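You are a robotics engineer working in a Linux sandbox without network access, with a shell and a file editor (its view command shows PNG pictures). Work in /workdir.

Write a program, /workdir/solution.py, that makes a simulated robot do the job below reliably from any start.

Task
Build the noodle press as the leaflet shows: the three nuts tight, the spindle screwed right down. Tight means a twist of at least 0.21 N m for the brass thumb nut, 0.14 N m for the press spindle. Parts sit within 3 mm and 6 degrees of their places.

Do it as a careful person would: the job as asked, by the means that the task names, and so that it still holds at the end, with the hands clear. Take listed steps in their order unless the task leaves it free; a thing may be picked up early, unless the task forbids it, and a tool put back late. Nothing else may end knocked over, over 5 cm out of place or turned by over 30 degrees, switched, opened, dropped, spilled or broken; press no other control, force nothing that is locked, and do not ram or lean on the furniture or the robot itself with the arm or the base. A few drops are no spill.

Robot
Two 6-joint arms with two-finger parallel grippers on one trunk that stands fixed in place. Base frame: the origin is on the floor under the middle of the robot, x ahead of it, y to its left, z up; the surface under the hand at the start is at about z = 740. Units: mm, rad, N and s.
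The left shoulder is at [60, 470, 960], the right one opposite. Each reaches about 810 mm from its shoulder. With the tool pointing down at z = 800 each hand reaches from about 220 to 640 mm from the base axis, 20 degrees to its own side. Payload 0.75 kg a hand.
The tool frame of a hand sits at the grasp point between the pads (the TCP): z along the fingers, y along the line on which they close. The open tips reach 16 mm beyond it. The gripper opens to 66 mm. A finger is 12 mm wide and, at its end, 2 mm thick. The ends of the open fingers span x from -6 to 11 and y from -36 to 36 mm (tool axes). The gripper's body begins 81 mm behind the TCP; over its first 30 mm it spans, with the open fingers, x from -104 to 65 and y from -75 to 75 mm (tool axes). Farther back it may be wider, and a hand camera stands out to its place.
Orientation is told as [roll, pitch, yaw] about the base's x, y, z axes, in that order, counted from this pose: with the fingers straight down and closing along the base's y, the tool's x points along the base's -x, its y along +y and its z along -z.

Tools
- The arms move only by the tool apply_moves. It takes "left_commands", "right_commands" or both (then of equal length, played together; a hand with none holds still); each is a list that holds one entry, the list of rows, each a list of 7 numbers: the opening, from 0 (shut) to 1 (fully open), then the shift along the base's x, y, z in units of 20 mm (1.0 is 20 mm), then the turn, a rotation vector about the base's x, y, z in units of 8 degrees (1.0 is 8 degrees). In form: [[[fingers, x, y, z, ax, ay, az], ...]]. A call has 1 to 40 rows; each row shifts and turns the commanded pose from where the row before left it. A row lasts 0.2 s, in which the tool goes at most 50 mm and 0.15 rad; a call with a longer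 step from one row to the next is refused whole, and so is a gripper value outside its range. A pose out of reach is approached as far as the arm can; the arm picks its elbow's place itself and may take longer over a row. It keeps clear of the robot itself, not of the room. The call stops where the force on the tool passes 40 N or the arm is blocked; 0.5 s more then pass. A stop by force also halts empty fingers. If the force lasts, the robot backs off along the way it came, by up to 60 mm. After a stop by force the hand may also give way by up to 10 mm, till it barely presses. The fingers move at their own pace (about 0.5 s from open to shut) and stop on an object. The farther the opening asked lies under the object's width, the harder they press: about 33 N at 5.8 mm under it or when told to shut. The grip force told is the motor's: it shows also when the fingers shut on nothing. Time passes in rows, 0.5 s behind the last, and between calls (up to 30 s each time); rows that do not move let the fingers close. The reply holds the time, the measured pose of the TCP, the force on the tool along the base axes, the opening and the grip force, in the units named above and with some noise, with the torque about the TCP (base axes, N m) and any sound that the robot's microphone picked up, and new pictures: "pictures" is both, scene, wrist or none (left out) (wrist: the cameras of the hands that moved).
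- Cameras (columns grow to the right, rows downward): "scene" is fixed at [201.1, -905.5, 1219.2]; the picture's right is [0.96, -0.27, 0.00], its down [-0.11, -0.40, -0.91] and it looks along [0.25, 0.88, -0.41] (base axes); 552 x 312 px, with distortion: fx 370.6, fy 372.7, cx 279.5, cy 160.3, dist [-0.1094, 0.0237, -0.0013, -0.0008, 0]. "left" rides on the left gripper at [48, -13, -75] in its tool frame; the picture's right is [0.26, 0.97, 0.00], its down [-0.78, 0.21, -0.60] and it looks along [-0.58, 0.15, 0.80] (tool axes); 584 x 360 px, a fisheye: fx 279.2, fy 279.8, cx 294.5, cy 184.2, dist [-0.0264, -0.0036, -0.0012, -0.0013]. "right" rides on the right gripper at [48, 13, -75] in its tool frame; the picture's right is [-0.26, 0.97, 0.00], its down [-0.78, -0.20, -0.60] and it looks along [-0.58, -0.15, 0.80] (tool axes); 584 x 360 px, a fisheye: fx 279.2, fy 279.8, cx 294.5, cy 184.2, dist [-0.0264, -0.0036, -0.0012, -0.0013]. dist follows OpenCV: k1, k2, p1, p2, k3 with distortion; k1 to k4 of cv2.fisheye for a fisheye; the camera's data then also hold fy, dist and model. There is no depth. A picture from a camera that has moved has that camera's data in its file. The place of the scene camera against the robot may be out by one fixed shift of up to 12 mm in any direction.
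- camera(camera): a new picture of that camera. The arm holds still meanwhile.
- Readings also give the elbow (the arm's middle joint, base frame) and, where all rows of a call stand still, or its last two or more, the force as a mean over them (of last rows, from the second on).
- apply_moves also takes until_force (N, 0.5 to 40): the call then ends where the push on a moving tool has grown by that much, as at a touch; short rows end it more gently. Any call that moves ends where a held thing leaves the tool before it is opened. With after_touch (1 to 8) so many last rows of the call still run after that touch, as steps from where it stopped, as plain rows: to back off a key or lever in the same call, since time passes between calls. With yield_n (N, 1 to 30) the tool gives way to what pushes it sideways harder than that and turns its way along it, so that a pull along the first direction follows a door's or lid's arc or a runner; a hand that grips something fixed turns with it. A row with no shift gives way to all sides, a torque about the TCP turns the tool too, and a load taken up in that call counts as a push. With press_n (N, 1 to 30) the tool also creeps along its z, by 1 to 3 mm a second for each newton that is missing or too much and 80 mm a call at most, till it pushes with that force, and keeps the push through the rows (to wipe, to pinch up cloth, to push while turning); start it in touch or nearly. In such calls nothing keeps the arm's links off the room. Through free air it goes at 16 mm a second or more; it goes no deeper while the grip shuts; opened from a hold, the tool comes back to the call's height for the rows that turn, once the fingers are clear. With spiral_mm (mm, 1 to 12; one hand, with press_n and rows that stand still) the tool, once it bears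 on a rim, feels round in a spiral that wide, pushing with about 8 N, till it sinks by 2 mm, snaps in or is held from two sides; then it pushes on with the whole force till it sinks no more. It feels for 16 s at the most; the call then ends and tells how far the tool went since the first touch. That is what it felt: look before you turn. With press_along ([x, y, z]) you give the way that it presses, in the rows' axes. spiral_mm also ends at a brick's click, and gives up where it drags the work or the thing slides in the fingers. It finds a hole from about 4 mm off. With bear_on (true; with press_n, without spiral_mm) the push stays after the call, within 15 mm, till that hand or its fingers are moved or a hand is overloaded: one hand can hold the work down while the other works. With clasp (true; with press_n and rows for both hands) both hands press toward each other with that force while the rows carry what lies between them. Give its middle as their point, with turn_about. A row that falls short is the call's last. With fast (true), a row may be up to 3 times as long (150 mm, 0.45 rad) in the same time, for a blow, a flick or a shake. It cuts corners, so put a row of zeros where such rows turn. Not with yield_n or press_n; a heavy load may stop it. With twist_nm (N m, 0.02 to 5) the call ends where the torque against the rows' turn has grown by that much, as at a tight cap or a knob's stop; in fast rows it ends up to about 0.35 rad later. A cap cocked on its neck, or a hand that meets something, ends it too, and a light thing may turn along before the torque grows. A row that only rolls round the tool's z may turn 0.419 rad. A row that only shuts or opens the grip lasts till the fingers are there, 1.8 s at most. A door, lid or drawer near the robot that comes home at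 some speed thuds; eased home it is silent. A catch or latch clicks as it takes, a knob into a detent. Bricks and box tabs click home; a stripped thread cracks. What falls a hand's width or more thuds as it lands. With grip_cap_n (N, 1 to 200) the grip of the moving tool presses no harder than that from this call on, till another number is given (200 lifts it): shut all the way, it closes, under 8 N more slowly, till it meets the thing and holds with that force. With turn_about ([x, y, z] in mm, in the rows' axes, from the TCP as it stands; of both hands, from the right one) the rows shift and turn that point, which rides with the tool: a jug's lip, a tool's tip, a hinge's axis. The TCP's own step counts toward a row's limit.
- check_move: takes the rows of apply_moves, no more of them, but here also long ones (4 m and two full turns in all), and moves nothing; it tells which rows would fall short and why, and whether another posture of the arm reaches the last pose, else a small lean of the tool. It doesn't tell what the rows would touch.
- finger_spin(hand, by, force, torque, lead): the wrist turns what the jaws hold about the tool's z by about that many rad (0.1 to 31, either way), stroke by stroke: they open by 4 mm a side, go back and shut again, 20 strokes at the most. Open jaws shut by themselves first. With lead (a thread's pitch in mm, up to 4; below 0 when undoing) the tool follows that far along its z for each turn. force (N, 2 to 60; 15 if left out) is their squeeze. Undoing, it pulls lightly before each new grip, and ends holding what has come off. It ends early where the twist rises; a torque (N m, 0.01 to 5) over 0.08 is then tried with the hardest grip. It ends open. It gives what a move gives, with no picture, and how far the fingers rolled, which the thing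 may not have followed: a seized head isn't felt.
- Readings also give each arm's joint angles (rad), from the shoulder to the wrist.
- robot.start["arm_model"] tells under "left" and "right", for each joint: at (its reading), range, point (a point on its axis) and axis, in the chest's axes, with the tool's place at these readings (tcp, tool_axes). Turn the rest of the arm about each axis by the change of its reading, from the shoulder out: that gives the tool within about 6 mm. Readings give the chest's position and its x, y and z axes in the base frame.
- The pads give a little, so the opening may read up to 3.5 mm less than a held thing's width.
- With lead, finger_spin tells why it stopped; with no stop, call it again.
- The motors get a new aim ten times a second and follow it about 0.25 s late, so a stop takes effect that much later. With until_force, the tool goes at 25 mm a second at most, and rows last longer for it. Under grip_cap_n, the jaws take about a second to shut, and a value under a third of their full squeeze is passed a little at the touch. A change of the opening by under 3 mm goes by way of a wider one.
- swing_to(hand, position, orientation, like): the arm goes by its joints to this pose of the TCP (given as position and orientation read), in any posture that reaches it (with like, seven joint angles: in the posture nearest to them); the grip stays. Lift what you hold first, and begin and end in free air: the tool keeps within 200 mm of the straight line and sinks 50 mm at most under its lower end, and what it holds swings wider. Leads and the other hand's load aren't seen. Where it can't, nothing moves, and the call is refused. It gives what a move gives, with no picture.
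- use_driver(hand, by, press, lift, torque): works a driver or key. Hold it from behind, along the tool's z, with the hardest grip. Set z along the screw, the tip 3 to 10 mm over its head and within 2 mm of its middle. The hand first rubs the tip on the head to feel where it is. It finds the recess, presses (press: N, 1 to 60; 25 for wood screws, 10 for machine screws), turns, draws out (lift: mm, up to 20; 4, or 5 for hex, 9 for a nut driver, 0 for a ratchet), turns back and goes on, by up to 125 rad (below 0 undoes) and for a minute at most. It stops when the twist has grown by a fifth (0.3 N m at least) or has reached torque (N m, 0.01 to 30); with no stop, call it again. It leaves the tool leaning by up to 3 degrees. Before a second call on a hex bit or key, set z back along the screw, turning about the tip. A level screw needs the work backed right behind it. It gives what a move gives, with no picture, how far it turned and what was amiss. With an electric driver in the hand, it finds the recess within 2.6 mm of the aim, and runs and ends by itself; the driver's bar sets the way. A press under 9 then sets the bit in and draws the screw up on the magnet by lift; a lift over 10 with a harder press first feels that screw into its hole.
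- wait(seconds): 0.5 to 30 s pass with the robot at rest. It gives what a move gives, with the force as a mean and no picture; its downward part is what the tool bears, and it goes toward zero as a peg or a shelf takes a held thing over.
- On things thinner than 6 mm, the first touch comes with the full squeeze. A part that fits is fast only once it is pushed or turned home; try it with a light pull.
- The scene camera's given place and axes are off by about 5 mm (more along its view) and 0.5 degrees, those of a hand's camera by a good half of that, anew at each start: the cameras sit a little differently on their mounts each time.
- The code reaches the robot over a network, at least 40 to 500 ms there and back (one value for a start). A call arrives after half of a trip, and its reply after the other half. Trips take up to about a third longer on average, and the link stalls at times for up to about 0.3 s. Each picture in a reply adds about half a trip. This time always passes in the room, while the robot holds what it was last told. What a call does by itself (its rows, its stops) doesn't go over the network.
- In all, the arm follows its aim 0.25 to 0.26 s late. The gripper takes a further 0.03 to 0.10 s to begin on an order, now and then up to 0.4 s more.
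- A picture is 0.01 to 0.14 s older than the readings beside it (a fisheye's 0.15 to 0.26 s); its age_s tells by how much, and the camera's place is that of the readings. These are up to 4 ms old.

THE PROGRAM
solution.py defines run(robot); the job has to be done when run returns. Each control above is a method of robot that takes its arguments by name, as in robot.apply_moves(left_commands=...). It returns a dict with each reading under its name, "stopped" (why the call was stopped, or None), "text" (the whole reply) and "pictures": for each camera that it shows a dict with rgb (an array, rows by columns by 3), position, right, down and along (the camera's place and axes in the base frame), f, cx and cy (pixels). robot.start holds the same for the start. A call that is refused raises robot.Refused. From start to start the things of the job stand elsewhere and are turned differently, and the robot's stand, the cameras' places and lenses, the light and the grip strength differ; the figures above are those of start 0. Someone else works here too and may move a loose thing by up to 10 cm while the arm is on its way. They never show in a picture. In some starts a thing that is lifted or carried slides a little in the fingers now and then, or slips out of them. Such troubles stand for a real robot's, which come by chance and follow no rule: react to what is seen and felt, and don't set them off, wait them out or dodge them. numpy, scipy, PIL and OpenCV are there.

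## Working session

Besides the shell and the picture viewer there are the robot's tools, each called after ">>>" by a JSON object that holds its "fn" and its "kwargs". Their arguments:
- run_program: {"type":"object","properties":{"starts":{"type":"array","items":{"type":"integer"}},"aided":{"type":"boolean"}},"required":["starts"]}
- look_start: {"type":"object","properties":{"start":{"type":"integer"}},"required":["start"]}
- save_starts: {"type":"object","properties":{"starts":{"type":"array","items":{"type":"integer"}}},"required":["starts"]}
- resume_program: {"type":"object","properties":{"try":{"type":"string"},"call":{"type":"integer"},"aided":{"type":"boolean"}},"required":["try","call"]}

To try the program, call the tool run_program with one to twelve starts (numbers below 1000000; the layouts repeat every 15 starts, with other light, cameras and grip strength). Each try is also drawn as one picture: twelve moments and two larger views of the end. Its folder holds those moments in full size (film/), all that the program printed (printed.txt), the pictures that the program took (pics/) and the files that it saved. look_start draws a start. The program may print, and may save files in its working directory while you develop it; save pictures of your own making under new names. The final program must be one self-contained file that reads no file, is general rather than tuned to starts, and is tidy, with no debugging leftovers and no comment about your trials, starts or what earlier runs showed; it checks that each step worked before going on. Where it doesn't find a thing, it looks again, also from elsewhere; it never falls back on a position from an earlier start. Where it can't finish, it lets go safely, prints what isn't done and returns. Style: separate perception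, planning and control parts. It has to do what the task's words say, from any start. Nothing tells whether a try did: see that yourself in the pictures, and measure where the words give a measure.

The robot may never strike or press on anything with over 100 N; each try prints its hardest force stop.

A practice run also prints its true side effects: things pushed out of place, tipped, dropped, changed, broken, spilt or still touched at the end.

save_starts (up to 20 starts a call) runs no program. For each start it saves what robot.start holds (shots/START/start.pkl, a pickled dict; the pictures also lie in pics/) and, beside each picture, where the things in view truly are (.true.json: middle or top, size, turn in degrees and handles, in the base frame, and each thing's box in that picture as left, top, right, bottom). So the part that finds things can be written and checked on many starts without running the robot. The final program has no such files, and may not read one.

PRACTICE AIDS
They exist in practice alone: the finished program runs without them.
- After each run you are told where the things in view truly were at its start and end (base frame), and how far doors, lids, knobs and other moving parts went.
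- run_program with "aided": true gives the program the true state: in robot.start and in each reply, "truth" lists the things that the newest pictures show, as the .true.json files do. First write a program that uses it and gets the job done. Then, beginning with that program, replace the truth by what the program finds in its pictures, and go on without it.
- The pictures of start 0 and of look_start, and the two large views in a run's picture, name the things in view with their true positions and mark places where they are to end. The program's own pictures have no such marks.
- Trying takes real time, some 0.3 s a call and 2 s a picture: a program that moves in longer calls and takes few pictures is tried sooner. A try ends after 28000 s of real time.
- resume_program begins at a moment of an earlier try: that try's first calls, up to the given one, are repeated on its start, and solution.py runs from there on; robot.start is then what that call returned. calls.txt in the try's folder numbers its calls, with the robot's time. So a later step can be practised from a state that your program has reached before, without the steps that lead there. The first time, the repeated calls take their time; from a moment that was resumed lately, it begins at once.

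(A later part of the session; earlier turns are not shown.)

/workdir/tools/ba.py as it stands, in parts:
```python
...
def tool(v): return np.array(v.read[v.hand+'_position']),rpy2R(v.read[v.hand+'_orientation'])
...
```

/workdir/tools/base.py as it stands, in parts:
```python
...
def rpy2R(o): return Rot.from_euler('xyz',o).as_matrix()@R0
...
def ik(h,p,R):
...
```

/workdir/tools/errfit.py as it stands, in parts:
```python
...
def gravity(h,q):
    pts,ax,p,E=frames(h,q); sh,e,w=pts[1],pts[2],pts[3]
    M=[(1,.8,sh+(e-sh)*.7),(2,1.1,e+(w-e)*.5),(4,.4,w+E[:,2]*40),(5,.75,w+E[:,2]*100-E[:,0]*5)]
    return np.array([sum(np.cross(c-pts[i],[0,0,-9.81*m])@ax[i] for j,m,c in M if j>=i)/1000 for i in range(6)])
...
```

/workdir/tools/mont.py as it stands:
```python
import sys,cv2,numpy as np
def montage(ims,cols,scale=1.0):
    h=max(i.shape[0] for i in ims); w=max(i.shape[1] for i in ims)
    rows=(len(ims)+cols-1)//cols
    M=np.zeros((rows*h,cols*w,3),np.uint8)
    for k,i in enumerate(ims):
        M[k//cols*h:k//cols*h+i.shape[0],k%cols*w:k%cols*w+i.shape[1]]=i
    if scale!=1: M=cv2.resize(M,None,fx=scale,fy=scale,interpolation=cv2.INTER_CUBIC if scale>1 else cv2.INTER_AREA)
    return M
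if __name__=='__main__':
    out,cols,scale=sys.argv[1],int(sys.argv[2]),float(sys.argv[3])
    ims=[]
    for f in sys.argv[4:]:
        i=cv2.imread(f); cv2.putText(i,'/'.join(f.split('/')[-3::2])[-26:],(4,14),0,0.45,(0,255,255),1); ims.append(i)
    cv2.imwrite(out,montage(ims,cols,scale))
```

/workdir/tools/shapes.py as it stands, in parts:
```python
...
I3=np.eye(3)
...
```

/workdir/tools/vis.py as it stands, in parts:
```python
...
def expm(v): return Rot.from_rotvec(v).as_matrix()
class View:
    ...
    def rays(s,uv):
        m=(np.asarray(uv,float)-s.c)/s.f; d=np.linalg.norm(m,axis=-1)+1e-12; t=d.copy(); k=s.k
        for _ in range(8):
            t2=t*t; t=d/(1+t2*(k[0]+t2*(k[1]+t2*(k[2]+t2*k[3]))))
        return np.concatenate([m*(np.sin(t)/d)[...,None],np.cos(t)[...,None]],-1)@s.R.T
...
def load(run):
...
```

View /workdir/view/a.png

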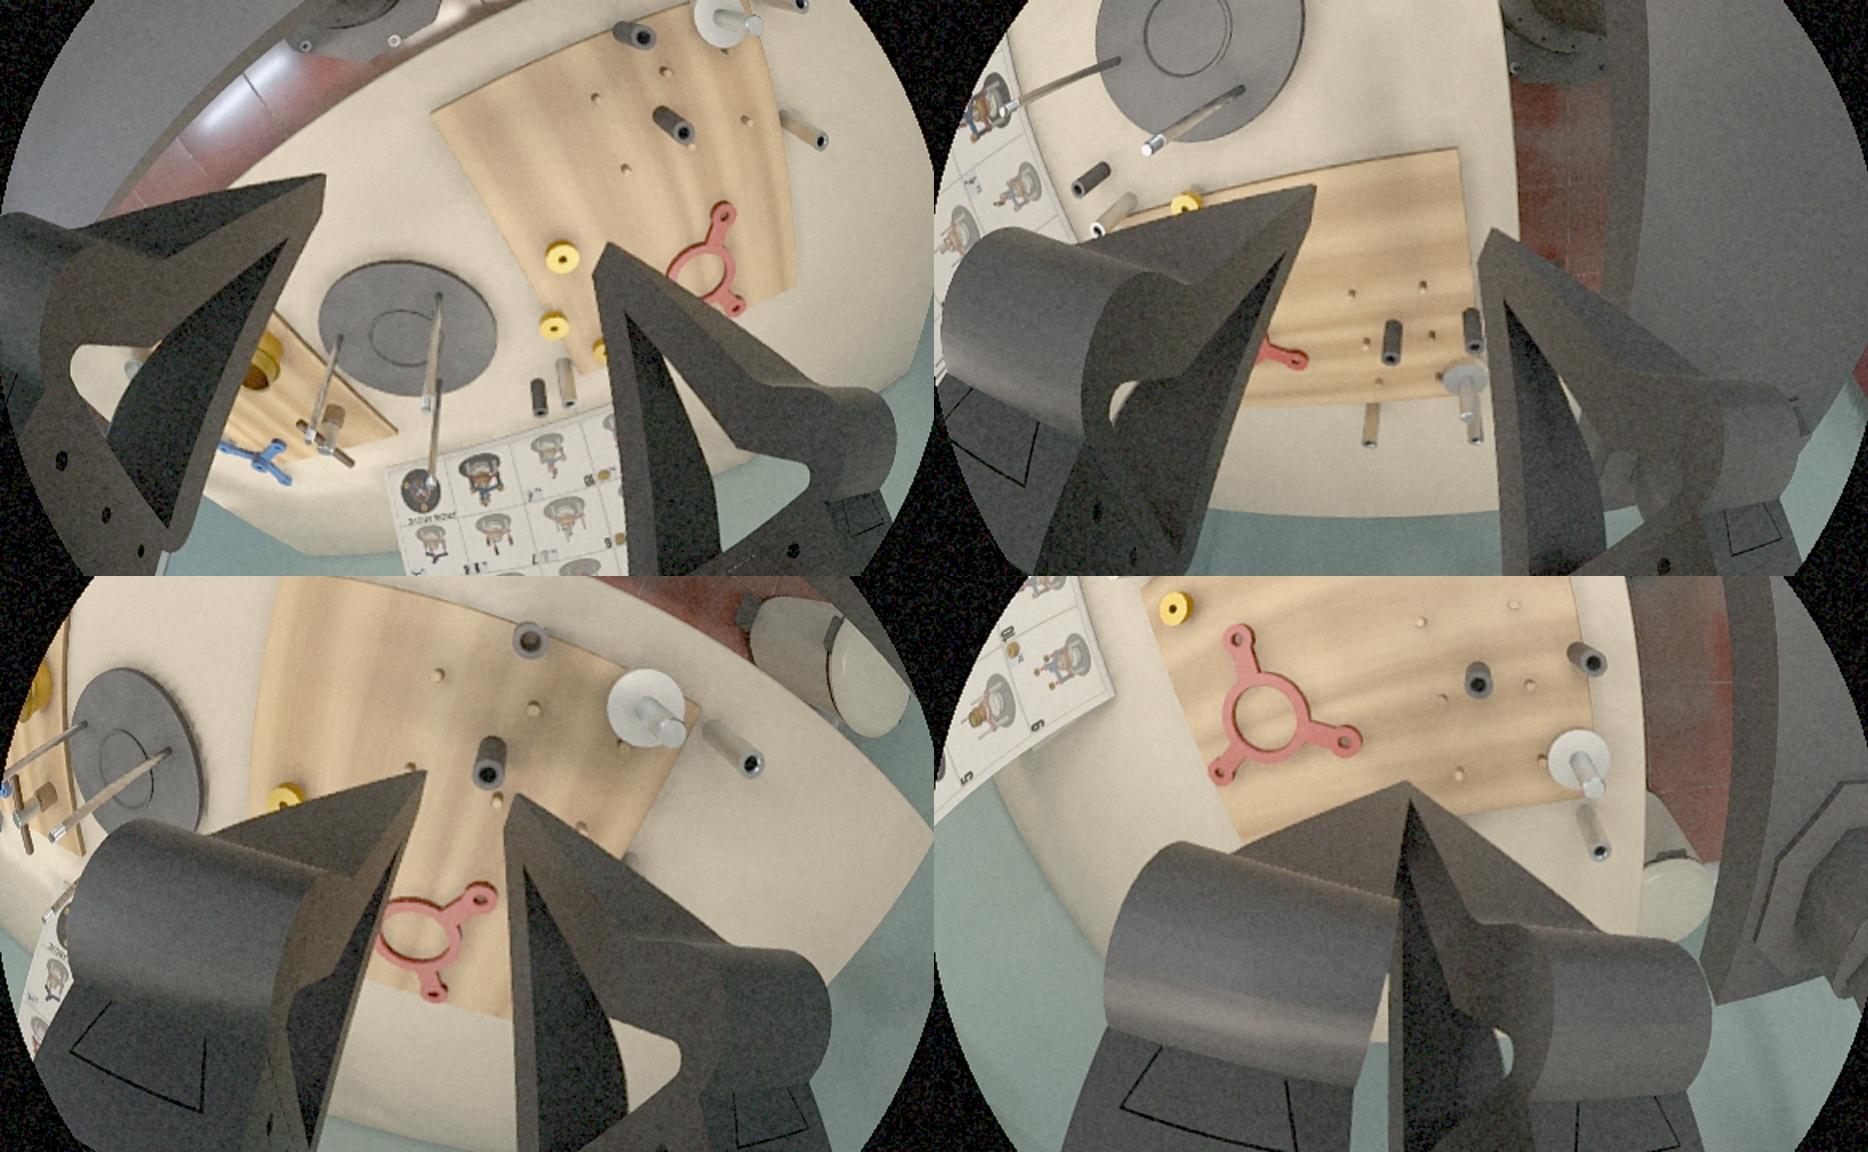

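```bash
cd /workdir; cat > /tmp/t.py <<'E'
exec(open('tools/ba.py').read())
V=load('runs/005_start3'); W=[v for v in V if v.hand=='left'][-4:]
W=[W[0],W[3],W[1],W[2]]; w=[66,40.1,20.1,0]; org=[(0,0),(934,0),(0,576),(934,576)]
for v in W:
    p,R=tool(v); v.p=R.T@(v.p0-p)+[0.1,2.2,1.0]; v.R=expm(np.radians([-.05,.28,0]))@R.T@v.R0
print(W[0].p)
def tri(name,obs):
    A=[];b=[]
    for k,s,x,y in obs:
        v=W[k]; d=v.rays(np.array([(x-org[k][0]+.5)/1.6-.5,(y-org[k][1]+.5)/1.6-.5])); o=v.p-[0,s*w[k]/2,0]; m=np.array([1,s,1]); d=d*m;o=o*m
        M=I3-np.outer(d,d); A.append(M); b.append(M@o)
    A=np.vstack(A);b=np.concatenate(b); x=np.linalg.lstsq(A,b,rcond=None)[0]; print(name,x.round(1),np.abs(A@x-b).max().round(2))
tri('near A',[(0,-1,325,174),(1,-1,1316,184),(2,-1,427,770)])
tri('near B',[(0,1,608,241),(1,1,1492,228),(2,1,516,793)])
tri('far A',[(0,-1,323,211),(1,-1,1311,220),(2,-1,421,806)])
tri('far B',[(0,1,593,274),(1,1,1479,262),(2,1,506,829)])
tri('apex A',[(0,-1,290,236),(1,-1,1285,251),(2,-1,400,838)])
tri('apex B',[(0,1,625,310),(1,1,1503,297),(2,1,523,866)])
tri('knee B',[(0,1,765,384),(1,1,1637,371),(2,1,642,937),(3,1,1484,922)])
tri('hole knee B',[(0,1,738,446),(1,1,1607,437),(2,1,613,1018),(3,1,1455,1008)])
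tri('hole2 B',[(0,1,810,465),(2,1,680,1045),(3,1,1512,1035)])
tri('hole bottom A',[(0,-1,170,526),(1,-1,1180,555)])
def plane(k,s,x,y,off=0):
    v=W[k]; d=v.rays(np.array([(x-org[k][0]+.5)/1.6-.5,(y-org[k][1]+.5)/1.6-.5])); return (v.p+d*(s*(w[k]/2+off)-v.p[1])/d[1]).round(1)
for a in [(0,-1,325,174),(0,-1,323,211),(0,-1,250,360),(0,-1,182,545),(0,-1,290,236),(0,-1,170,526),(0,1,608,241),(0,1,593,274),(0,1,616,420),(0,1,628,570),(0,1,625,310),(0,1,718,570)]: print(a,plane(*a))
ims=[]
for k,x,y in [(0,140,80),(0,340,130),(2,215,100)]:
    v=W[k]; i=(255*(v.rgb[y:y+100,x:x+130,::-1]/255.)**0.45).astype(np.uint8); ims.append(cv2.resize(i,None,fx=5,fy=5,interpolation=cv2.INTER_CUBIC))
cv2.imwrite('view/a.png',montage(ims,3))
E
python3 /tmp/t.py
```

```text
[ 48.10692966  -9.45306521 -74.34448073]
near A [ 7.1 -0.4 16.2] 0.75
near B [ 8.8 -0.1 11.8] 0.73
far A [-2.1 -0.8 16.2] 0.89
far B [-1.4  0.8 13.3] 0.84
apex A [-1.3  1.9  0.5] 0.68
apex B [ 3.1  1.4 -6.3] 0.91
knee B [ 21.5   3.8 -43.3] 1.08
hole knee B [ 13.4   3.5 -47.3] 1.25
hole2 B [ 22.5   3.7 -57. ] 0.61
hole bottom A [-23.2   8.1 -54.9] 0.27
(0, -1, 325, 174) [  6.2 -33.   19.2]
(0, -1, 323, 211) [ -4.7 -33.   21.3]
(0, -1, 250, 360) [ -9. -33. -26.]
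(0, -1, 182, 545) [-10.8 -33.  -60.1]
(0, -1, 290, 236) [  2.5 -33.   -3.9]
(0, -1, 170, 526) [ -5.  -33.  -59.7]
(0, 1, 608, 241) [ 9.6 33.  11.5]
(0, 1, 593, 274) [ 0.4 33.  11.2]
(0, 1, 616, 420) [ -7.4  33.  -25.9]
(0, 1, 628, 570) [-13.5  33.  -53.7]
(0, 1, 625, 310) [ 5.5 33.  -8.8]
(0, 1, 718, 570) [  6.4  33.  -61.9]
```

View /workdir/view/a.png

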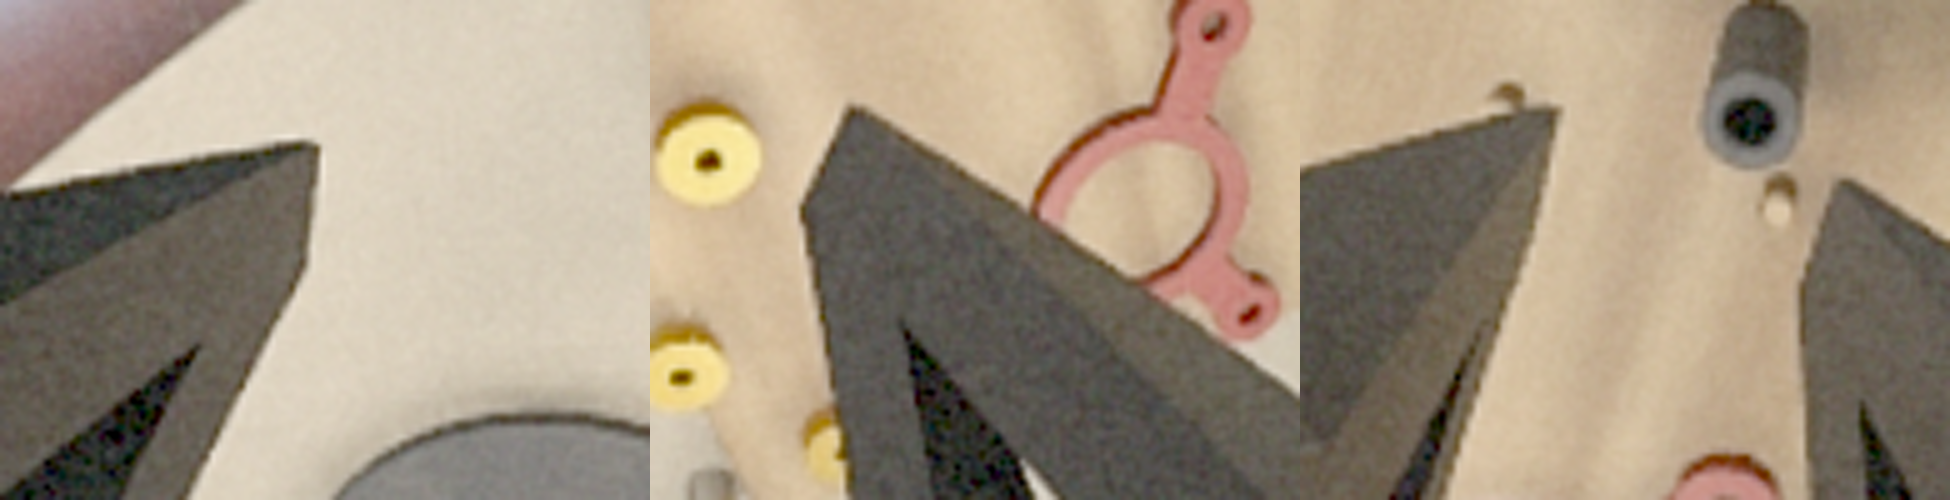

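```bash
cd /workdir; cat > /tmp/t.py <<'E'
exec(open('tools/errfit.py').read().split("if __name__")[0])
np.set_printoptions(suppress=True,linewidth=160)
for s in (2,3,7,13):
    L=pickle.load(open(f'runs/005_start{s}/log.pkl','rb'))
    for h in ('left','right'):
        st=L[0][1]; p=np.array(st[h+'_position']); R=rpy2R(st[h+'_orientation']); qp=ik(h,p,R); rows=[]
        for e in L[1:]:
            if e[0]!='apply_moves' or h+'_commands' not in e[1]: continue
            for r in e[1][h+'_commands'][0]:
                p=p+np.array(r[1:4])*20; pr=R; R=expm(np.radians(np.array(r[4:])*8))@R
                if any(r[1:]): lastq=ik(h,p-np.array(r[1:4])*20,pr)
            qc=ik(h,p,R); q=ik(h,e[2][h+'_position'],rpy2R(e[2][h+'_orientation']))
            if qc is None or q is None or lastq is None: continue
            rows.append((qc-q,qc-lastq,gravity(h,q))); qp=q
        lag,d,tau=[np.array(x) for x in zip(*rows)]; out=f'{s} {h:5s}'
        for j in range(6):
            k=abs(d[:,j])>0.015; A=np.stack([np.sign(d[k,j]),np.ones(k.sum())],1); x=np.linalg.lstsq(A,lag[k,j],rcond=None)[0]
            out+=f' | {x[0]*1e3:4.1f} {x[1]*1e3:4.1f} ±{np.std(A@x-lag[k,j])*1e3:3.1f}'
        print(out)
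        if s==2 and h=='right':
            for a,b,c in zip(lag,d,tau): print((a*1e3).round(1),(b*1e3).round(0),c[1:3].round(1))
E
python3 /tmp/t.py
```

```text
2 left  |  5.8 -1.8 ±9.4 |  8.0 -6.0 ±10.4 | 10.8  7.0 ±17.0 |  3.6 -8.2 ±14.5 |  3.4 -7.2 ±18.8 |  4.8  0.1 ±14.9
2 right |  4.9 -2.0 ±8.3 |  5.5  1.4 ±9.8 |  8.6  5.9 ±9.6 | 12.9 12.0 ±9.4 |  2.3 -11.8 ±9.2 | -0.0 -5.3 ±12.4
[ -5.    3.7  10.7  -2.  -13.5  -8.5] [-110.  -30.   33.   -8.   -8.  -41.] [5.1 4.9]
[  4.   12.2  13.4  -1.8 -17.9   2. ] [ 91. -81.  83. -19. -99.  43.] [1.2 5.4]
[ 15.   21.4  -2.2 -17.4 -16.1  10.4] [ 19.  50. -28. -31.  48. -56.] [3.6 4.7]
[  0.3  21.7  -4.8   4.9 -12.9  -2.4] [ 24.  34. -24.  -4.   9. 135.] [5.1 4.5]
[-17.5  19.1  -1.4  19.1 -27.8 -14.3] [-45.   9. -10.   4.  -9.  65.] [5.  4.5]
[ -4.7  14.2  -7.4  18.5 -10.1 -22.4] [ 55.  57. -82.   5.  26. -60.] [7.8 4.7]
[-13.9   3.4  -3.1  41.4 -22.4 -35. ] [-27.  41. -55.  -4. -38.  76.] [10.1  5.2]
[-10.9 -12.8  14.9  10.9  -5.3 -19.4] [ -23.  -41.   30.  -32.   72. -112.] [7.5 5. ]
[ -7.7  -1.2   8.    4.8  -4.6 -11.4] [-70.   9.  30. -24. -36. -37.] [7.3 4.8]
[ -4.6  -4.4  12.5  17.6 -18.8   3.2] [  65.   78. -133.   -0.   60.   70.] [9.8 4.9]
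[ -7.8  -7.4  14.6  24.9 -20.4  -1.9] [-63.  57. -99.  16.  33.  55.] [11.  5.]
[ -5.9 -10.3  18.3  13.6 -14.1 -19.9] [ 26. -70.  95. -14. -23. -78.] [7.  4.8]
[ -5.9   6.   -3.5  14.2  -5.2 -12.3] [ 74.  77. -85.   6.   7.  -6.] [8.8 4.8]
[-11.2  -5.4   9.5  22.8 -19.8  -2.7] [-46.  52. -87.  -0.  33.  65.] [10.7  4.9]
[  4.4 -11.3   8.7   3.   -6.8 -10.2] [ 53.  -9.   2.   4.   4. -60.] [7.4 5. ]
[-20.6  12.9  11.5   9.2 -18.9 -10.8] [-94.   9.  11. -14. -17.  26.] [4.3 4.5]
[  9.9  11.8 -28.5 -11.   15.1  -1.5] [  13.  155. -282.   11.  129.  -97.] [12.3  5. ]
[ 10.2 -22.1   9.4 -24.9 -12.9   5.7] [ 54. -13.  16.  -7.   2. -63.] [10.8  4.9]
[  4.8 -14.8  12.3 -19.8 -17.7   9.2] [-109.   -2.  -11.    9.   13.  -21.] [7.4 4.9]
[ 6.4 15.2 -9.4 -8.3 -6.9 13.7] [ 87.  34. -25.   0. -18.  89.] [7.3 4.8]
[  3.8   6.6 -10.8 -16.1   0.5  13.8] [ -63.   82. -133.   -5.   55.    8.] [10.2  4.9]
[ 13.2  -0.2   0.9 -19.9  -6.8  10.7] [  72.   58. -108.   -3.   46.  -13.] [9.6 5.1]
[  9.7 -13.3  26.9 -19.  -13.8   9.8] [-178.  -42.   17.   -7.   30. -119.] [2.2 5. ]
3 left  |  2.7 -0.8 ±6.4 |  3.4 -0.1 ±8.5 |  6.0 -8.1 ±12.9 | -4.1  0.9 ±15.6 | -2.9 -0.0 ±11.9 |  1.6 -2.2 ±9.9
3 right |  1.6  0.9 ±9.6 |  8.6 -0.2 ±8.1 |  8.9 -7.8 ±11.5 | 10.0  4.9 ±15.5 | -3.1 -6.0 ±13.3 |  1.6  2.5 ±12.5
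7 left  |  1.5  2.5 ±8.8 |  8.9 -1.4 ±9.9 | 10.9 -3.3 ±11.2 | -10.3 -5.3 ±13.0 |  5.5 -10.3 ±10.2 | -0.7  1.9 ±10.8
7 right |  4.8  5.3 ±5.5 |  1.2 -8.0 ±13.4 | -1.6 13.9 ±21.3 |  3.7 -10.4 ±9.4 |  3.8 -36.9 ±22.7 |  2.9  6.5 ±7.2
13 left  |  2.1 -0.0 ±7.0 |  4.4 -4.2 ±11.3 |  8.7  5.3 ±16.7 |  1.7 -8.2 ±25.1 |  5.3 -9.8 ±11.4 | -0.0 -0.8 ±19.2
13 right | -0.3 12.9 ±9.1 |  5.0 -12.9 ±13.4 |  7.8 17.5 ±18.7 |  2.1 -15.1 ±15.9 |  7.8 -32.8 ±22.0 |  1.4 18.2 ±12.4
```

```bash
cd /workdir; ls; ls tools runs; cat tools/base.py; cat /tmp/e3.py
```

```text
pics
runs
shots
solution.py
start0
tools
view
runs:
002_start1
003_start0
004_start0
004_start15
005_start13
005_start19
005_start2
005_start3
005_start7
005_start8

tools:
ba.py
base.py
errfit.py
lay.py
mont.py
shapes.py
truecam.py
vis.py
import numpy as np, cv2, pickle, time
from scipy.spatial.transform import Rotation as Rot
R0=np.diag([-1.,1,-1])
def rpy2R(o): return Rot.from_euler('xyz',o).as_matrix()@R0
def R2rpy(R): return Rot.from_matrix(R@R0).as_euler('xyz')
class X:
    def __init__(s,robot):
        s.r=robot; s.last=robot.start; s.log=[('start',robot.start)]
        s.grip={'left':1.,'right':1.}
    def pose(s,h):
        return np.array(s.last[h+'_position'],float), rpy2R(s.last[h+'_orientation'])
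    def call(s,name,**k):
        t=time.time()
        r=getattr(s.r,name)(**k)
        s.log.append((name,k,r))
        if 'left_position' in r or 'right_position' in r: s.last={**s.last,**r}
        return r
    def rel(s,h,d,rv=(0,0,0),n=None,hold=0,grip=None,step=40,**k):
        d=np.array(d,float); rv=np.array(rv,float)
        if grip is not None: s.grip[h]=grip
        if n is None: n=int(max(1,np.ceil(np.linalg.norm(d)/step),np.ceil(np.linalg.norm(rv)/0.12)))
        rows=[[s.grip[h],*(d/n/20),*(np.degrees(rv)/n/8)]]*n+[[s.grip[h],0,0,0,0,0,0]]*hold
        return s.call('apply_moves',**{h+'_commands':[[[float(v) for v in r] for r in rows]]},**k)
    def go(s,h,p,R,**k):
        p0,Ra=s.pose(h)
        return s.rel(h,np.array(p)-p0,Rot.from_matrix(R@Ra.T).as_rotvec(),**k)
    def show(s,h,tag=''):
        l=s.last
        print(tag,h,l['time_s'],l[h+'_position'],np.round(np.degrees(l[h+'_orientation']),2),'F',l[h+'_contact_force'],'T',l[h+'_wrist_torque'],'w',l[h+'_gripper_width'],l[h+'_grasp_force'],l.get('stopped'))
    def pic(s,h): return s.call('camera',camera=h)
    def save(s,f='log.pkl'): pickle.dump(s.log,open(f,'wb'))

SH={'left':np.array([60.,470,960]),'right':np.array([60.,-470,960])}
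L1=np.hypot(300,60); A1=np.arctan2(60,300); L2=300.; L3=199.7
LIM=np.array([[-3.054,3.054],[-1.815,1.2217],[0.035,3.106],[-3.054,3.054],[-1.8326,2.199],[-3.054,3.054]])
def Rz(a): c,s=np.cos(a),np.sin(a); return np.array([[c,-s,0],[s,c,0],[0,0,1]])
def Ry(a): c,s=np.cos(a),np.sin(a); return np.array([[c,0,s],[0,1,0],[-s,0,c]])
def Rx(a): c,s=np.cos(a),np.sin(a); return np.array([[1,0,0],[0,c,-s],[0,s,c]])
def fk(h,q):
    s=1 if h=='right' else -1
    A=Rz(s*q[0]); p=SH[h]+A@Ry(q[1]+A1)@[0,0,L1]
    B=A@Ry(q[1]+q[2]); p=p+B@[0,0,L2]
    C=B@Rz(s*q[3])@Ry(q[4])@Rz(s*q[5])
    return p+C@[0,0,L3],C
def ik(h,p,R):
    s=1 if h=='right' else -1
    w=np.array(p)-R[:,2]*L3-SH[h]; d=np.linalg.norm(w)
    q0=np.arctan2(w[1],w[0]); el=np.arctan2(np.hypot(w[0],w[1]),w[2])
    if d>L1+L2-0.01: return None
    a=np.arccos((L1**2+d*d-L2**2)/(2*L1*d)); b=np.arccos((L2**2+d*d-L1**2)/(2*L2*d))
    q1=el-a-A1; q2=el+b-q1
    M=(Rz(q0)@Ry(q1+q2)).T@R
    q4=np.arccos(np.clip(M[2,2],-1,1)); q3=np.arctan2(M[1,2],M[0,2]); q5=np.arctan2(M[2,1],-M[2,0])
    return np.array([s*q0,q1,q2,s*q3,q4,s*q5])
def radial(h,p,lean,roll=0):
    "tool leaning outward from the shoulder by lean, rolled about own z"
    az=np.arctan2(p[1]-SH[h][1],p[0]-SH[h][0])
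    return Rz(az)@Ry(np.pi-lean)@Rz(roll)
def q6(r,h):
    q=r[h+'_joint angles']; return np.array(q[:2]+q[3:])
def run(robot):
    x=X(robot)
    T={}
    for t in robot.start['truth']: T.setdefault(t['name'],[]).append(t)
    fc=np.array(T['iron press foot'][0]['centre'])
    rng=np.random.default_rng(int(abs(robot.start['left_position'][0]*10)))
    cmd={h:x.pose(h) for h in SH}
    park={'left':[250,430,1050],'right':[250,-430,1050]}
    def goto(h,p,R,**k):
        p0,Ra=cmd[h]; cmd[h]=(np.array(p,float),R)
        return x.rel(h,np.array(p)-p0,Rot.from_matrix(R@Ra.T).as_rotvec(),**k)
    for h,o in (('right','left'),('left','right')):
        goto(o,park[o],radial(o,park[o],0))
        s=1 if h=='left' else -1
        n=0; prev=0
        while n<22:
            p=np.array([rng.uniform(260,560),fc[1]+s*rng.uniform(-20,420),rng.uniform(930,1020)])
            lean=rng.choice([0,0,0,rng.uniform(-0.2,0.6)]); roll=np.clip(prev+rng.uniform(-1.2,1.2),-2.2,2.2)
            R=Rx(rng.normal()*0.08)@radial(h,p,lean,roll); q=ik(h,p,R)
            if q is None or q[2]<0.6 or q[4]<0.35 or (q<LIM[:,0]+.1).any() or (q>LIM[:,1]-.1).any(): continue
            if p[0]-R[0,0]*80<330 and R[0,0]>-0.3: continue
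            prev=roll; n+=1
            g=1. if n<20 else (0.3 if n==20 else 0. if n==21 else 0.6)
            goto(h,p,R,hold=2,grip=g); x.pic(h)
    x.save()
```

View /workdir/start0/pics/000_scene.png

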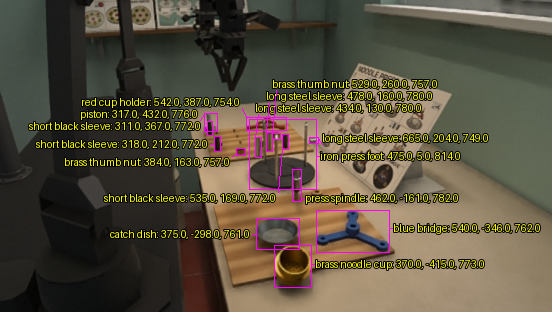

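```bash
cd /workdir/tools; cat vis.py shapes.py
```

```text
import numpy as np, cv2, pickle
from scipy.spatial.transform import Rotation as Rot
exec(open('/workdir/tools/base.py').read())
def expm(v): return Rot.from_rotvec(v).as_matrix()
class View:
    def __init__(s,pic):
        s.rgb=np.asarray(pic['rgb']); s.p=np.array(pic['position'],float)
        R=np.array([pic['right'],pic['down'],pic['along']],float).T; u,_,vt=np.linalg.svd(R); s.R=u@vt
        s.p0,s.R0=s.p.copy(),s.R.copy()
        s.f=np.array([pic['f'],pic['fy']]); s.c=np.array([pic['cx'],pic['cy']]); s.k=np.array(pic['dist'])
        s.img=cv2.GaussianBlur(np.sqrt(s.rgb.astype(np.float32)+6)*16,(0,0),0.6)
    def proj(s,P,p=None,R=None):
        C=(P-(s.p if p is None else p))@(s.R if R is None else R)
        r=np.hypot(C[...,0],C[...,1])+1e-9; t=np.arctan2(r,C[...,2]); t2=np.minimum(t,1.4)**2; k=s.k
        d=t*(1+t2*(k[0]+t2*(k[1]+t2*(k[2]+t2*k[3]))))
        return C[...,:2]*(d/r)[...,None]*s.f+s.c
    def rays(s,uv):
        m=(np.asarray(uv,float)-s.c)/s.f; d=np.linalg.norm(m,axis=-1)+1e-12; t=d.copy(); k=s.k
        for _ in range(8):
            t2=t*t; t=d/(1+t2*(k[0]+t2*(k[1]+t2*(k[2]+t2*k[3]))))
        return np.concatenate([m*(np.sin(t)/d)[...,None],np.cos(t)[...,None]],-1)@s.R.T
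    def hit(s,uv,z):
        d=s.rays(uv); return s.p+d*((z-s.p[2])/d[...,2])[...,None]
    def ortho(s,x0,x1,y0,y1,z,res=0.5):
        X,Y=np.meshgrid(np.arange(x1,x0,-res),np.arange(y1,y0,-res),indexing='ij')
        uv=s.proj(np.stack([X,Y,np.full_like(X,z)],-1)).astype(np.float32)
        return cv2.remap(s.rgb,uv[...,0],uv[...,1],cv2.INTER_CUBIC)
def load(run):
    L=pickle.load(open(run+'/log.pkl','rb')); out=[]; last=None
    for e in L:
        r=e[-1]
        if 'left_position' in r: last=r
        for h,pic in (r.get('pictures') or {}).items():
            if h=='scene': continue
            v=View(pic); v.hand=h; v.read=last; v.truth=r.get('truth'); v.q=q6(last,h); out.append(v)
    return out
exec(open('/workdir/tools/vis.py').read())
I3=np.eye(3)
class Cyl:
    def __init__(s,r,z0,z1,bore=0,r1=None,bore1=None,at=(0,0,0),R=I3,n=24,m=6,rims='abcd',zb=None):
        s.r0,s.r1,s.z0,s.z1=r,(r if r1 is None else r1),z0,z1
        s.b0,s.b1=bore,(bore if bore1 is None else bore1); s.at=np.array(at,float); s.R=R; s.n=n; s.m=m; s.rims=rims
        s.zb=z0 if zb is None else zb
    def edges(s,eye):
        e=(eye-s.at)@s.R; a=(np.arange(s.n)+.5)*2*np.pi/s.n
        U=np.stack([np.cos(a),np.sin(a),0*a],1); W=np.stack([-np.sin(a),np.cos(a),0*a],1); P=[];T=[]
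        for k,r,z in (('a',s.r0,s.z0),('b',s.r1,s.z1),('c',s.b0,s.zb),('d',s.b1,s.z1)):
            if k in s.rims and r>0: P.append(U*r+[0,0,z]); T.append(W)
        if s.m:
            k=(s.r1-s.r0)/(s.z1-s.z0); d=np.hypot(e[0],e[1]); c=np.clip((s.r0+k*(e[2]-s.z0))/d,-1,1)
            f=(np.arange(s.m)+.5)/s.m
            for sg in (1,-1):
                t=np.arctan2(e[1],e[0])+sg*np.arccos(c); u=np.array([np.cos(t),np.sin(t),0])
                A=u*s.r0+[0,0,s.z0];B=u*s.r1+[0,0,s.z1]
                P.append(A+f[:,None]*(B-A)+(1e4 if abs(c)>=1 else 0)); T.append(np.tile((B-A)/np.linalg.norm(B-A),(s.m,1)))
        return np.vstack(P)@s.R.T+s.at,np.vstack(T)@s.R.T
    @staticmethod
    def span(o,d,r0,r1,z0,z1,lo,hi):
        k=(r1-r0)/(z1-z0); ro=r0+k*(o[:,2]-z0); kd=k*d[:,2]
        a=d[:,0]**2+d[:,1]**2-kd**2; b=o[:,0]*d[:,0]+o[:,1]*d[:,1]-ro*kd; c=o[:,0]**2+o[:,1]**2-ro**2
        a=np.where(abs(a)<1e-9,1e-9,a); D=b*b-a*c; q=np.sqrt(np.maximum(D,0)); t1=(-b-q)/a; t2=(-b+q)/a
        l=np.where(a>0,t1,np.where(kd>0,t1,-np.inf)); h=np.where(a>0,t2,np.where(kd>0,np.inf,t2))
        return np.maximum(l,lo),np.where(D<0,-np.inf,np.minimum(h,hi))
    def hides(s,P,eye,eps=0.15):
        o=(P-s.at)@s.R; d=(eye-s.at)@s.R-o; L=np.linalg.norm(d,axis=1); d=d/L[:,None]
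        dz=np.where(abs(d[:,2])<1e-9,1e-9,d[:,2]); ta=(s.z0+eps-o[:,2])/dz; tb=(s.z1-eps-o[:,2])/dz
        lo=np.maximum(np.minimum(ta,tb),0); hi=np.minimum(np.maximum(ta,tb),L)
        l,h=s.span(o,d,s.r0-eps,s.r1-eps,s.z0,s.z1,lo,hi); hit=h>l
        if s.b1>0:
            l2,h2=s.span(o,d,s.b0+eps,s.b1+eps,s.zb,s.z1,l,h); hit&=~((l2<=l)&(h2>=h))
        return hit
class Bar:
    def __init__(s,lo,hi,R=I3,n=(6,0,0)):
        s.lo=np.array(lo,float); s.hi=np.array(hi,float); s.R=R; s.n=n
    def edges(s,eye):
        P=[];T=[]
        for ax,n in enumerate(s.n):
            if not n: continue
            f=(np.arange(n)+.5)/n; o=[i for i in range(3) if i!=ax]
            for u in (s.lo,s.hi):
                for w in (s.lo,s.hi):
                    p=np.zeros((n,3)); p[:,ax]=s.lo[ax]+f*(s.hi[ax]-s.lo[ax]); p[:,o[0]]=u[o[0]]; p[:,o[1]]=w[o[1]]
                    P.append(p); T.append(np.tile(I3[ax],(n,1)))
        return np.vstack(P)@s.R.T,np.vstack(T)@s.R.T
    def hides(s,P,eye,eps=0.15):
        o=P@s.R; d=eye@s.R-o; d=np.where(abs(d)<1e-9,1e-9,d); a=(s.lo+eps-o)/d; b=(s.hi-eps-o)/d
        return np.minimum(np.maximum(a,b).min(1),1)>np.maximum(np.minimum(a,b).max(1),0)
D0=dict(fr=95,fh=12,fri=35,fro=38,frh=3,R=72,rod=4,tip=3.2,top=149,
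 d0=34,d1=44.5,dh=23,di1=42.5,di0=32,dzb=2, sr=9,sb=5,
 hri=28.5,hro=37,hw=8,he=12,hb=5, bhub=15,bhb=6,bw=8,bh=10,be=12,beh=12,bb=5.5,
 cr=28,cb=25,cf=33,cf0=26,cf1=30, pr=24,ph=10,ps=8, nr=14.2,nb=4,nh=14.6,
 xs=5,xz=32,xr=10.5,xh=6,xhz=54,xl=50, lx=165,ly=140,bz=10, rx=150,ry=150)
ANG=np.radians([90,210,330])
def shape(name,D):
    g=type('D',(),D)
    ears=[(g.R*np.cos(a),g.R*np.sin(a),0) for a in ANG]
    if name=='iron press foot':
        return [Cyl(g.fr,0,g.fh,n=90,m=0),Cyl(g.fro,g.fh,g.fh+g.frh,g.fri,n=30,m=0,rims='d')]+[Cyl(g.rod,g.fh,g.top-1,at=e,n=8,m=14,rims='a') for e in ears]+[Cyl(g.tip,g.top-1,g.top,at=e,n=10,m=0,rims='b') for e in ears]
    if name=='catch dish': return [Cyl(g.d0,0,g.dh,g.di0,g.d1,g.di1,n=48,m=3,zb=g.dzb)]
    if name=='long steel sleeve': return [Cyl(g.sr,0,60,g.sb,n=16,m=8)]
    if name=='short black sleeve': return [Cyl(g.sr,0,45,g.sb,n=16,m=8)]
    if name=='red cup holder': return [Cyl(g.hro,0,8,g.hri,n=48,m=0)]+[Cyl(g.he,0,8,g.hb,at=e,n=16,m=0) for e in ears]+[Bar((g.hro-2,-g.hw,0),(g.R-g.he+3,g.hw,8),Rz(a)) for a in ANG]
    if name=='blue bridge': return [Cyl(g.bhub,0,24,g.bhb,n=20,m=3)]+[Cyl(g.be,0,g.beh,g.bb,at=e,n=16,m=2) for e in ears]+[Bar((g.bhub-3,-g.bw,0),(g.R-g.be+3,g.bw,g.bh),Rz(a),(8,0,0)) for a in ANG]
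    if name=='brass noodle cup': return [Cyl(g.cr,0,50,g.cb,n=40,m=10,rims='abd'),Cyl(g.cf,g.cf0,g.cf1,g.cr,n=40,m=1,rims='ab')]
    if name=='piston': return [Cyl(g.pr,0,g.ph,n=36,m=2),Cyl(g.ps,g.ph,62,n=16,m=8)]
    if name=='brass thumb nut': return [Cyl(g.nr,0,g.nh,g.nb,n=20,m=2)]
    if name=='press spindle': return [Cyl(g.xs,0,g.xz,n=10,m=5),Cyl(g.xr,g.xz,64,n=20,m=5),Cyl(g.xh,-g.xl,g.xl,at=(0,0,g.xhz),R=Rx(np.pi/2),n=10,m=16)]
    if name=='lboard': return [Bar((-g.lx,-g.ly,0),(g.lx,g.ly,g.bz),n=(30,30,0))]
    if name=='rboard': return [Bar((-g.rx,-g.ry,0),(g.rx,g.ry,g.bz),n=(30,30,0))]
class Obj:
    def __init__(s,name,p,R): s.name=name; s.p=np.array(p,float); s.R=R
    def edges(s,eye,D):
        e=(eye-s.p)@s.R; E=[x.edges(e) for x in shape(s.name,D)]
        return np.vstack([a for a,b in E])@s.R.T+s.p,np.vstack([b for a,b in E])@s.R.T
    def hides(s,P,eye,D):
        e=(eye-s.p)@s.R; Q=(P-s.p)@s.R; h=np.zeros(len(P),bool)
        for x in shape(s.name,D): h|=x.hides(Q,e)
        return h
def from_truth(t):
    R=Rz(np.radians(t['yaw'])); c=np.array(t['centre']); p=c-[0,0,t['size'][2]/2]
    if t['name'] in('red cup holder','blue bridge'): p=p-R@[0,18,0]
    if t['tilt']==0: p[2]=t['foot_top_z'][0]
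    return Obj(t['name'],p,R)
def finger_mask(v):
    m=np.zeros(v.rgb.shape[:2],np.uint8)
    A=np.array([(0,145),(205,82),(210,125),(150,240),(105,360),(0,360)]); B=np.array([(385,130),(584,235),(584,360),(400,360),(365,165)])
    for P in (A,B):
        if v.hand=='right': P=np.array([589,0])+P*[-1,1]
        cv2.fillPoly(m,[P.astype(np.int32)],1)
    y,x=np.mgrid[:360,:584]; m[np.hypot(x-292,y-180)>284]=1; m[:3]=m[-3:]=1
    return m
def normals(v,P,T):
    u=v.proj(P); t=v.proj(P+T*0.1)-u; L=np.linalg.norm(t,axis=1)+1e-9; t/=L[:,None]
    return u,np.stack([-t[:,1],t[:,0]],1),t
def profile(v,u,n,t,L,step=0.5):
    s=np.arange(-L-1,L+1.01,step); out=0
    for w in (-1.2,0,1.2):
        q=(u[:,None]+n[:,None]*s[None,:,None]+t[:,None]*w).astype(np.float32)
        out=out+cv2.remap(v.img,q[...,0],q[...,1],cv2.INTER_CUBIC,borderMode=cv2.BORDER_REPLICATE)/3
    g=np.linalg.norm(out[:,2:]-out[:,:-2],axis=2)/(2*step)
    return s[1:-1],g
def nearest_edge(v,u,n,t,L,sig,g0=4.):
    s,g=profile(v,u,n,t,L); pk=(g[:,1:-1]>=g[:,2:])&(g[:,1:-1]>g[:,:-2]); gi=g[:,1:-1]; si=s[1:-1]
    sc=np.where(pk,gi/(gi+4*g0)*np.exp(-.5*(si/sig)**2),0); j=sc.argmax(1); i=np.arange(len(u))
    a,b,c=g[i,j],g[i,j+1],g[i,j+2]; off=0.5*(a-c)/np.minimum(a-2*b+c,-1e-6)*0.5
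    w=np.where(sc[i,j]>0,b*b/(b*b+(2*g0)**2),0)
    return si[j]+np.clip(off,-.5,.5),w
def inside(v,u):
    if not hasattr(v,'mask'): v.mask=finger_mask(v)
    k=np.round(u).astype(int); ok=(k[:,0]>=0)&(k[:,0]<584)&(k[:,1]>=0)&(k[:,1]<360)
    ok[ok]=v.mask[k[ok,1],k[ok,0]]==0
    return ok
def visible(v,o,objs,D):
    P,T=o.edges(v.p,D); ok=inside(v,v.proj(P))&(P[:,2]<2000)
    for b in objs:
        if ok.any() and (b is o or 'board' not in b.name): ok[ok]=~b.hides(P[ok],v.p,D)
    return P,T,ok
def overlay(v,objs,D,sc=1):
    im=cv2.resize(v.rgb[...,::-1],None,fx=sc,fy=sc,interpolation=cv2.INTER_CUBIC).copy()
    for o in objs:
        P,T,ok=visible(v,o,objs,D)
        for q in (v.proj(P[ok])+.5)*sc-.5: cv2.circle(im,(int(q[0]*8),int(q[1]*8)),6,(0,255,0),-1,cv2.LINE_AA,3)
    return im
exec(open('/workdir/tools/mont.py').read().split('if __name__')[0])
```

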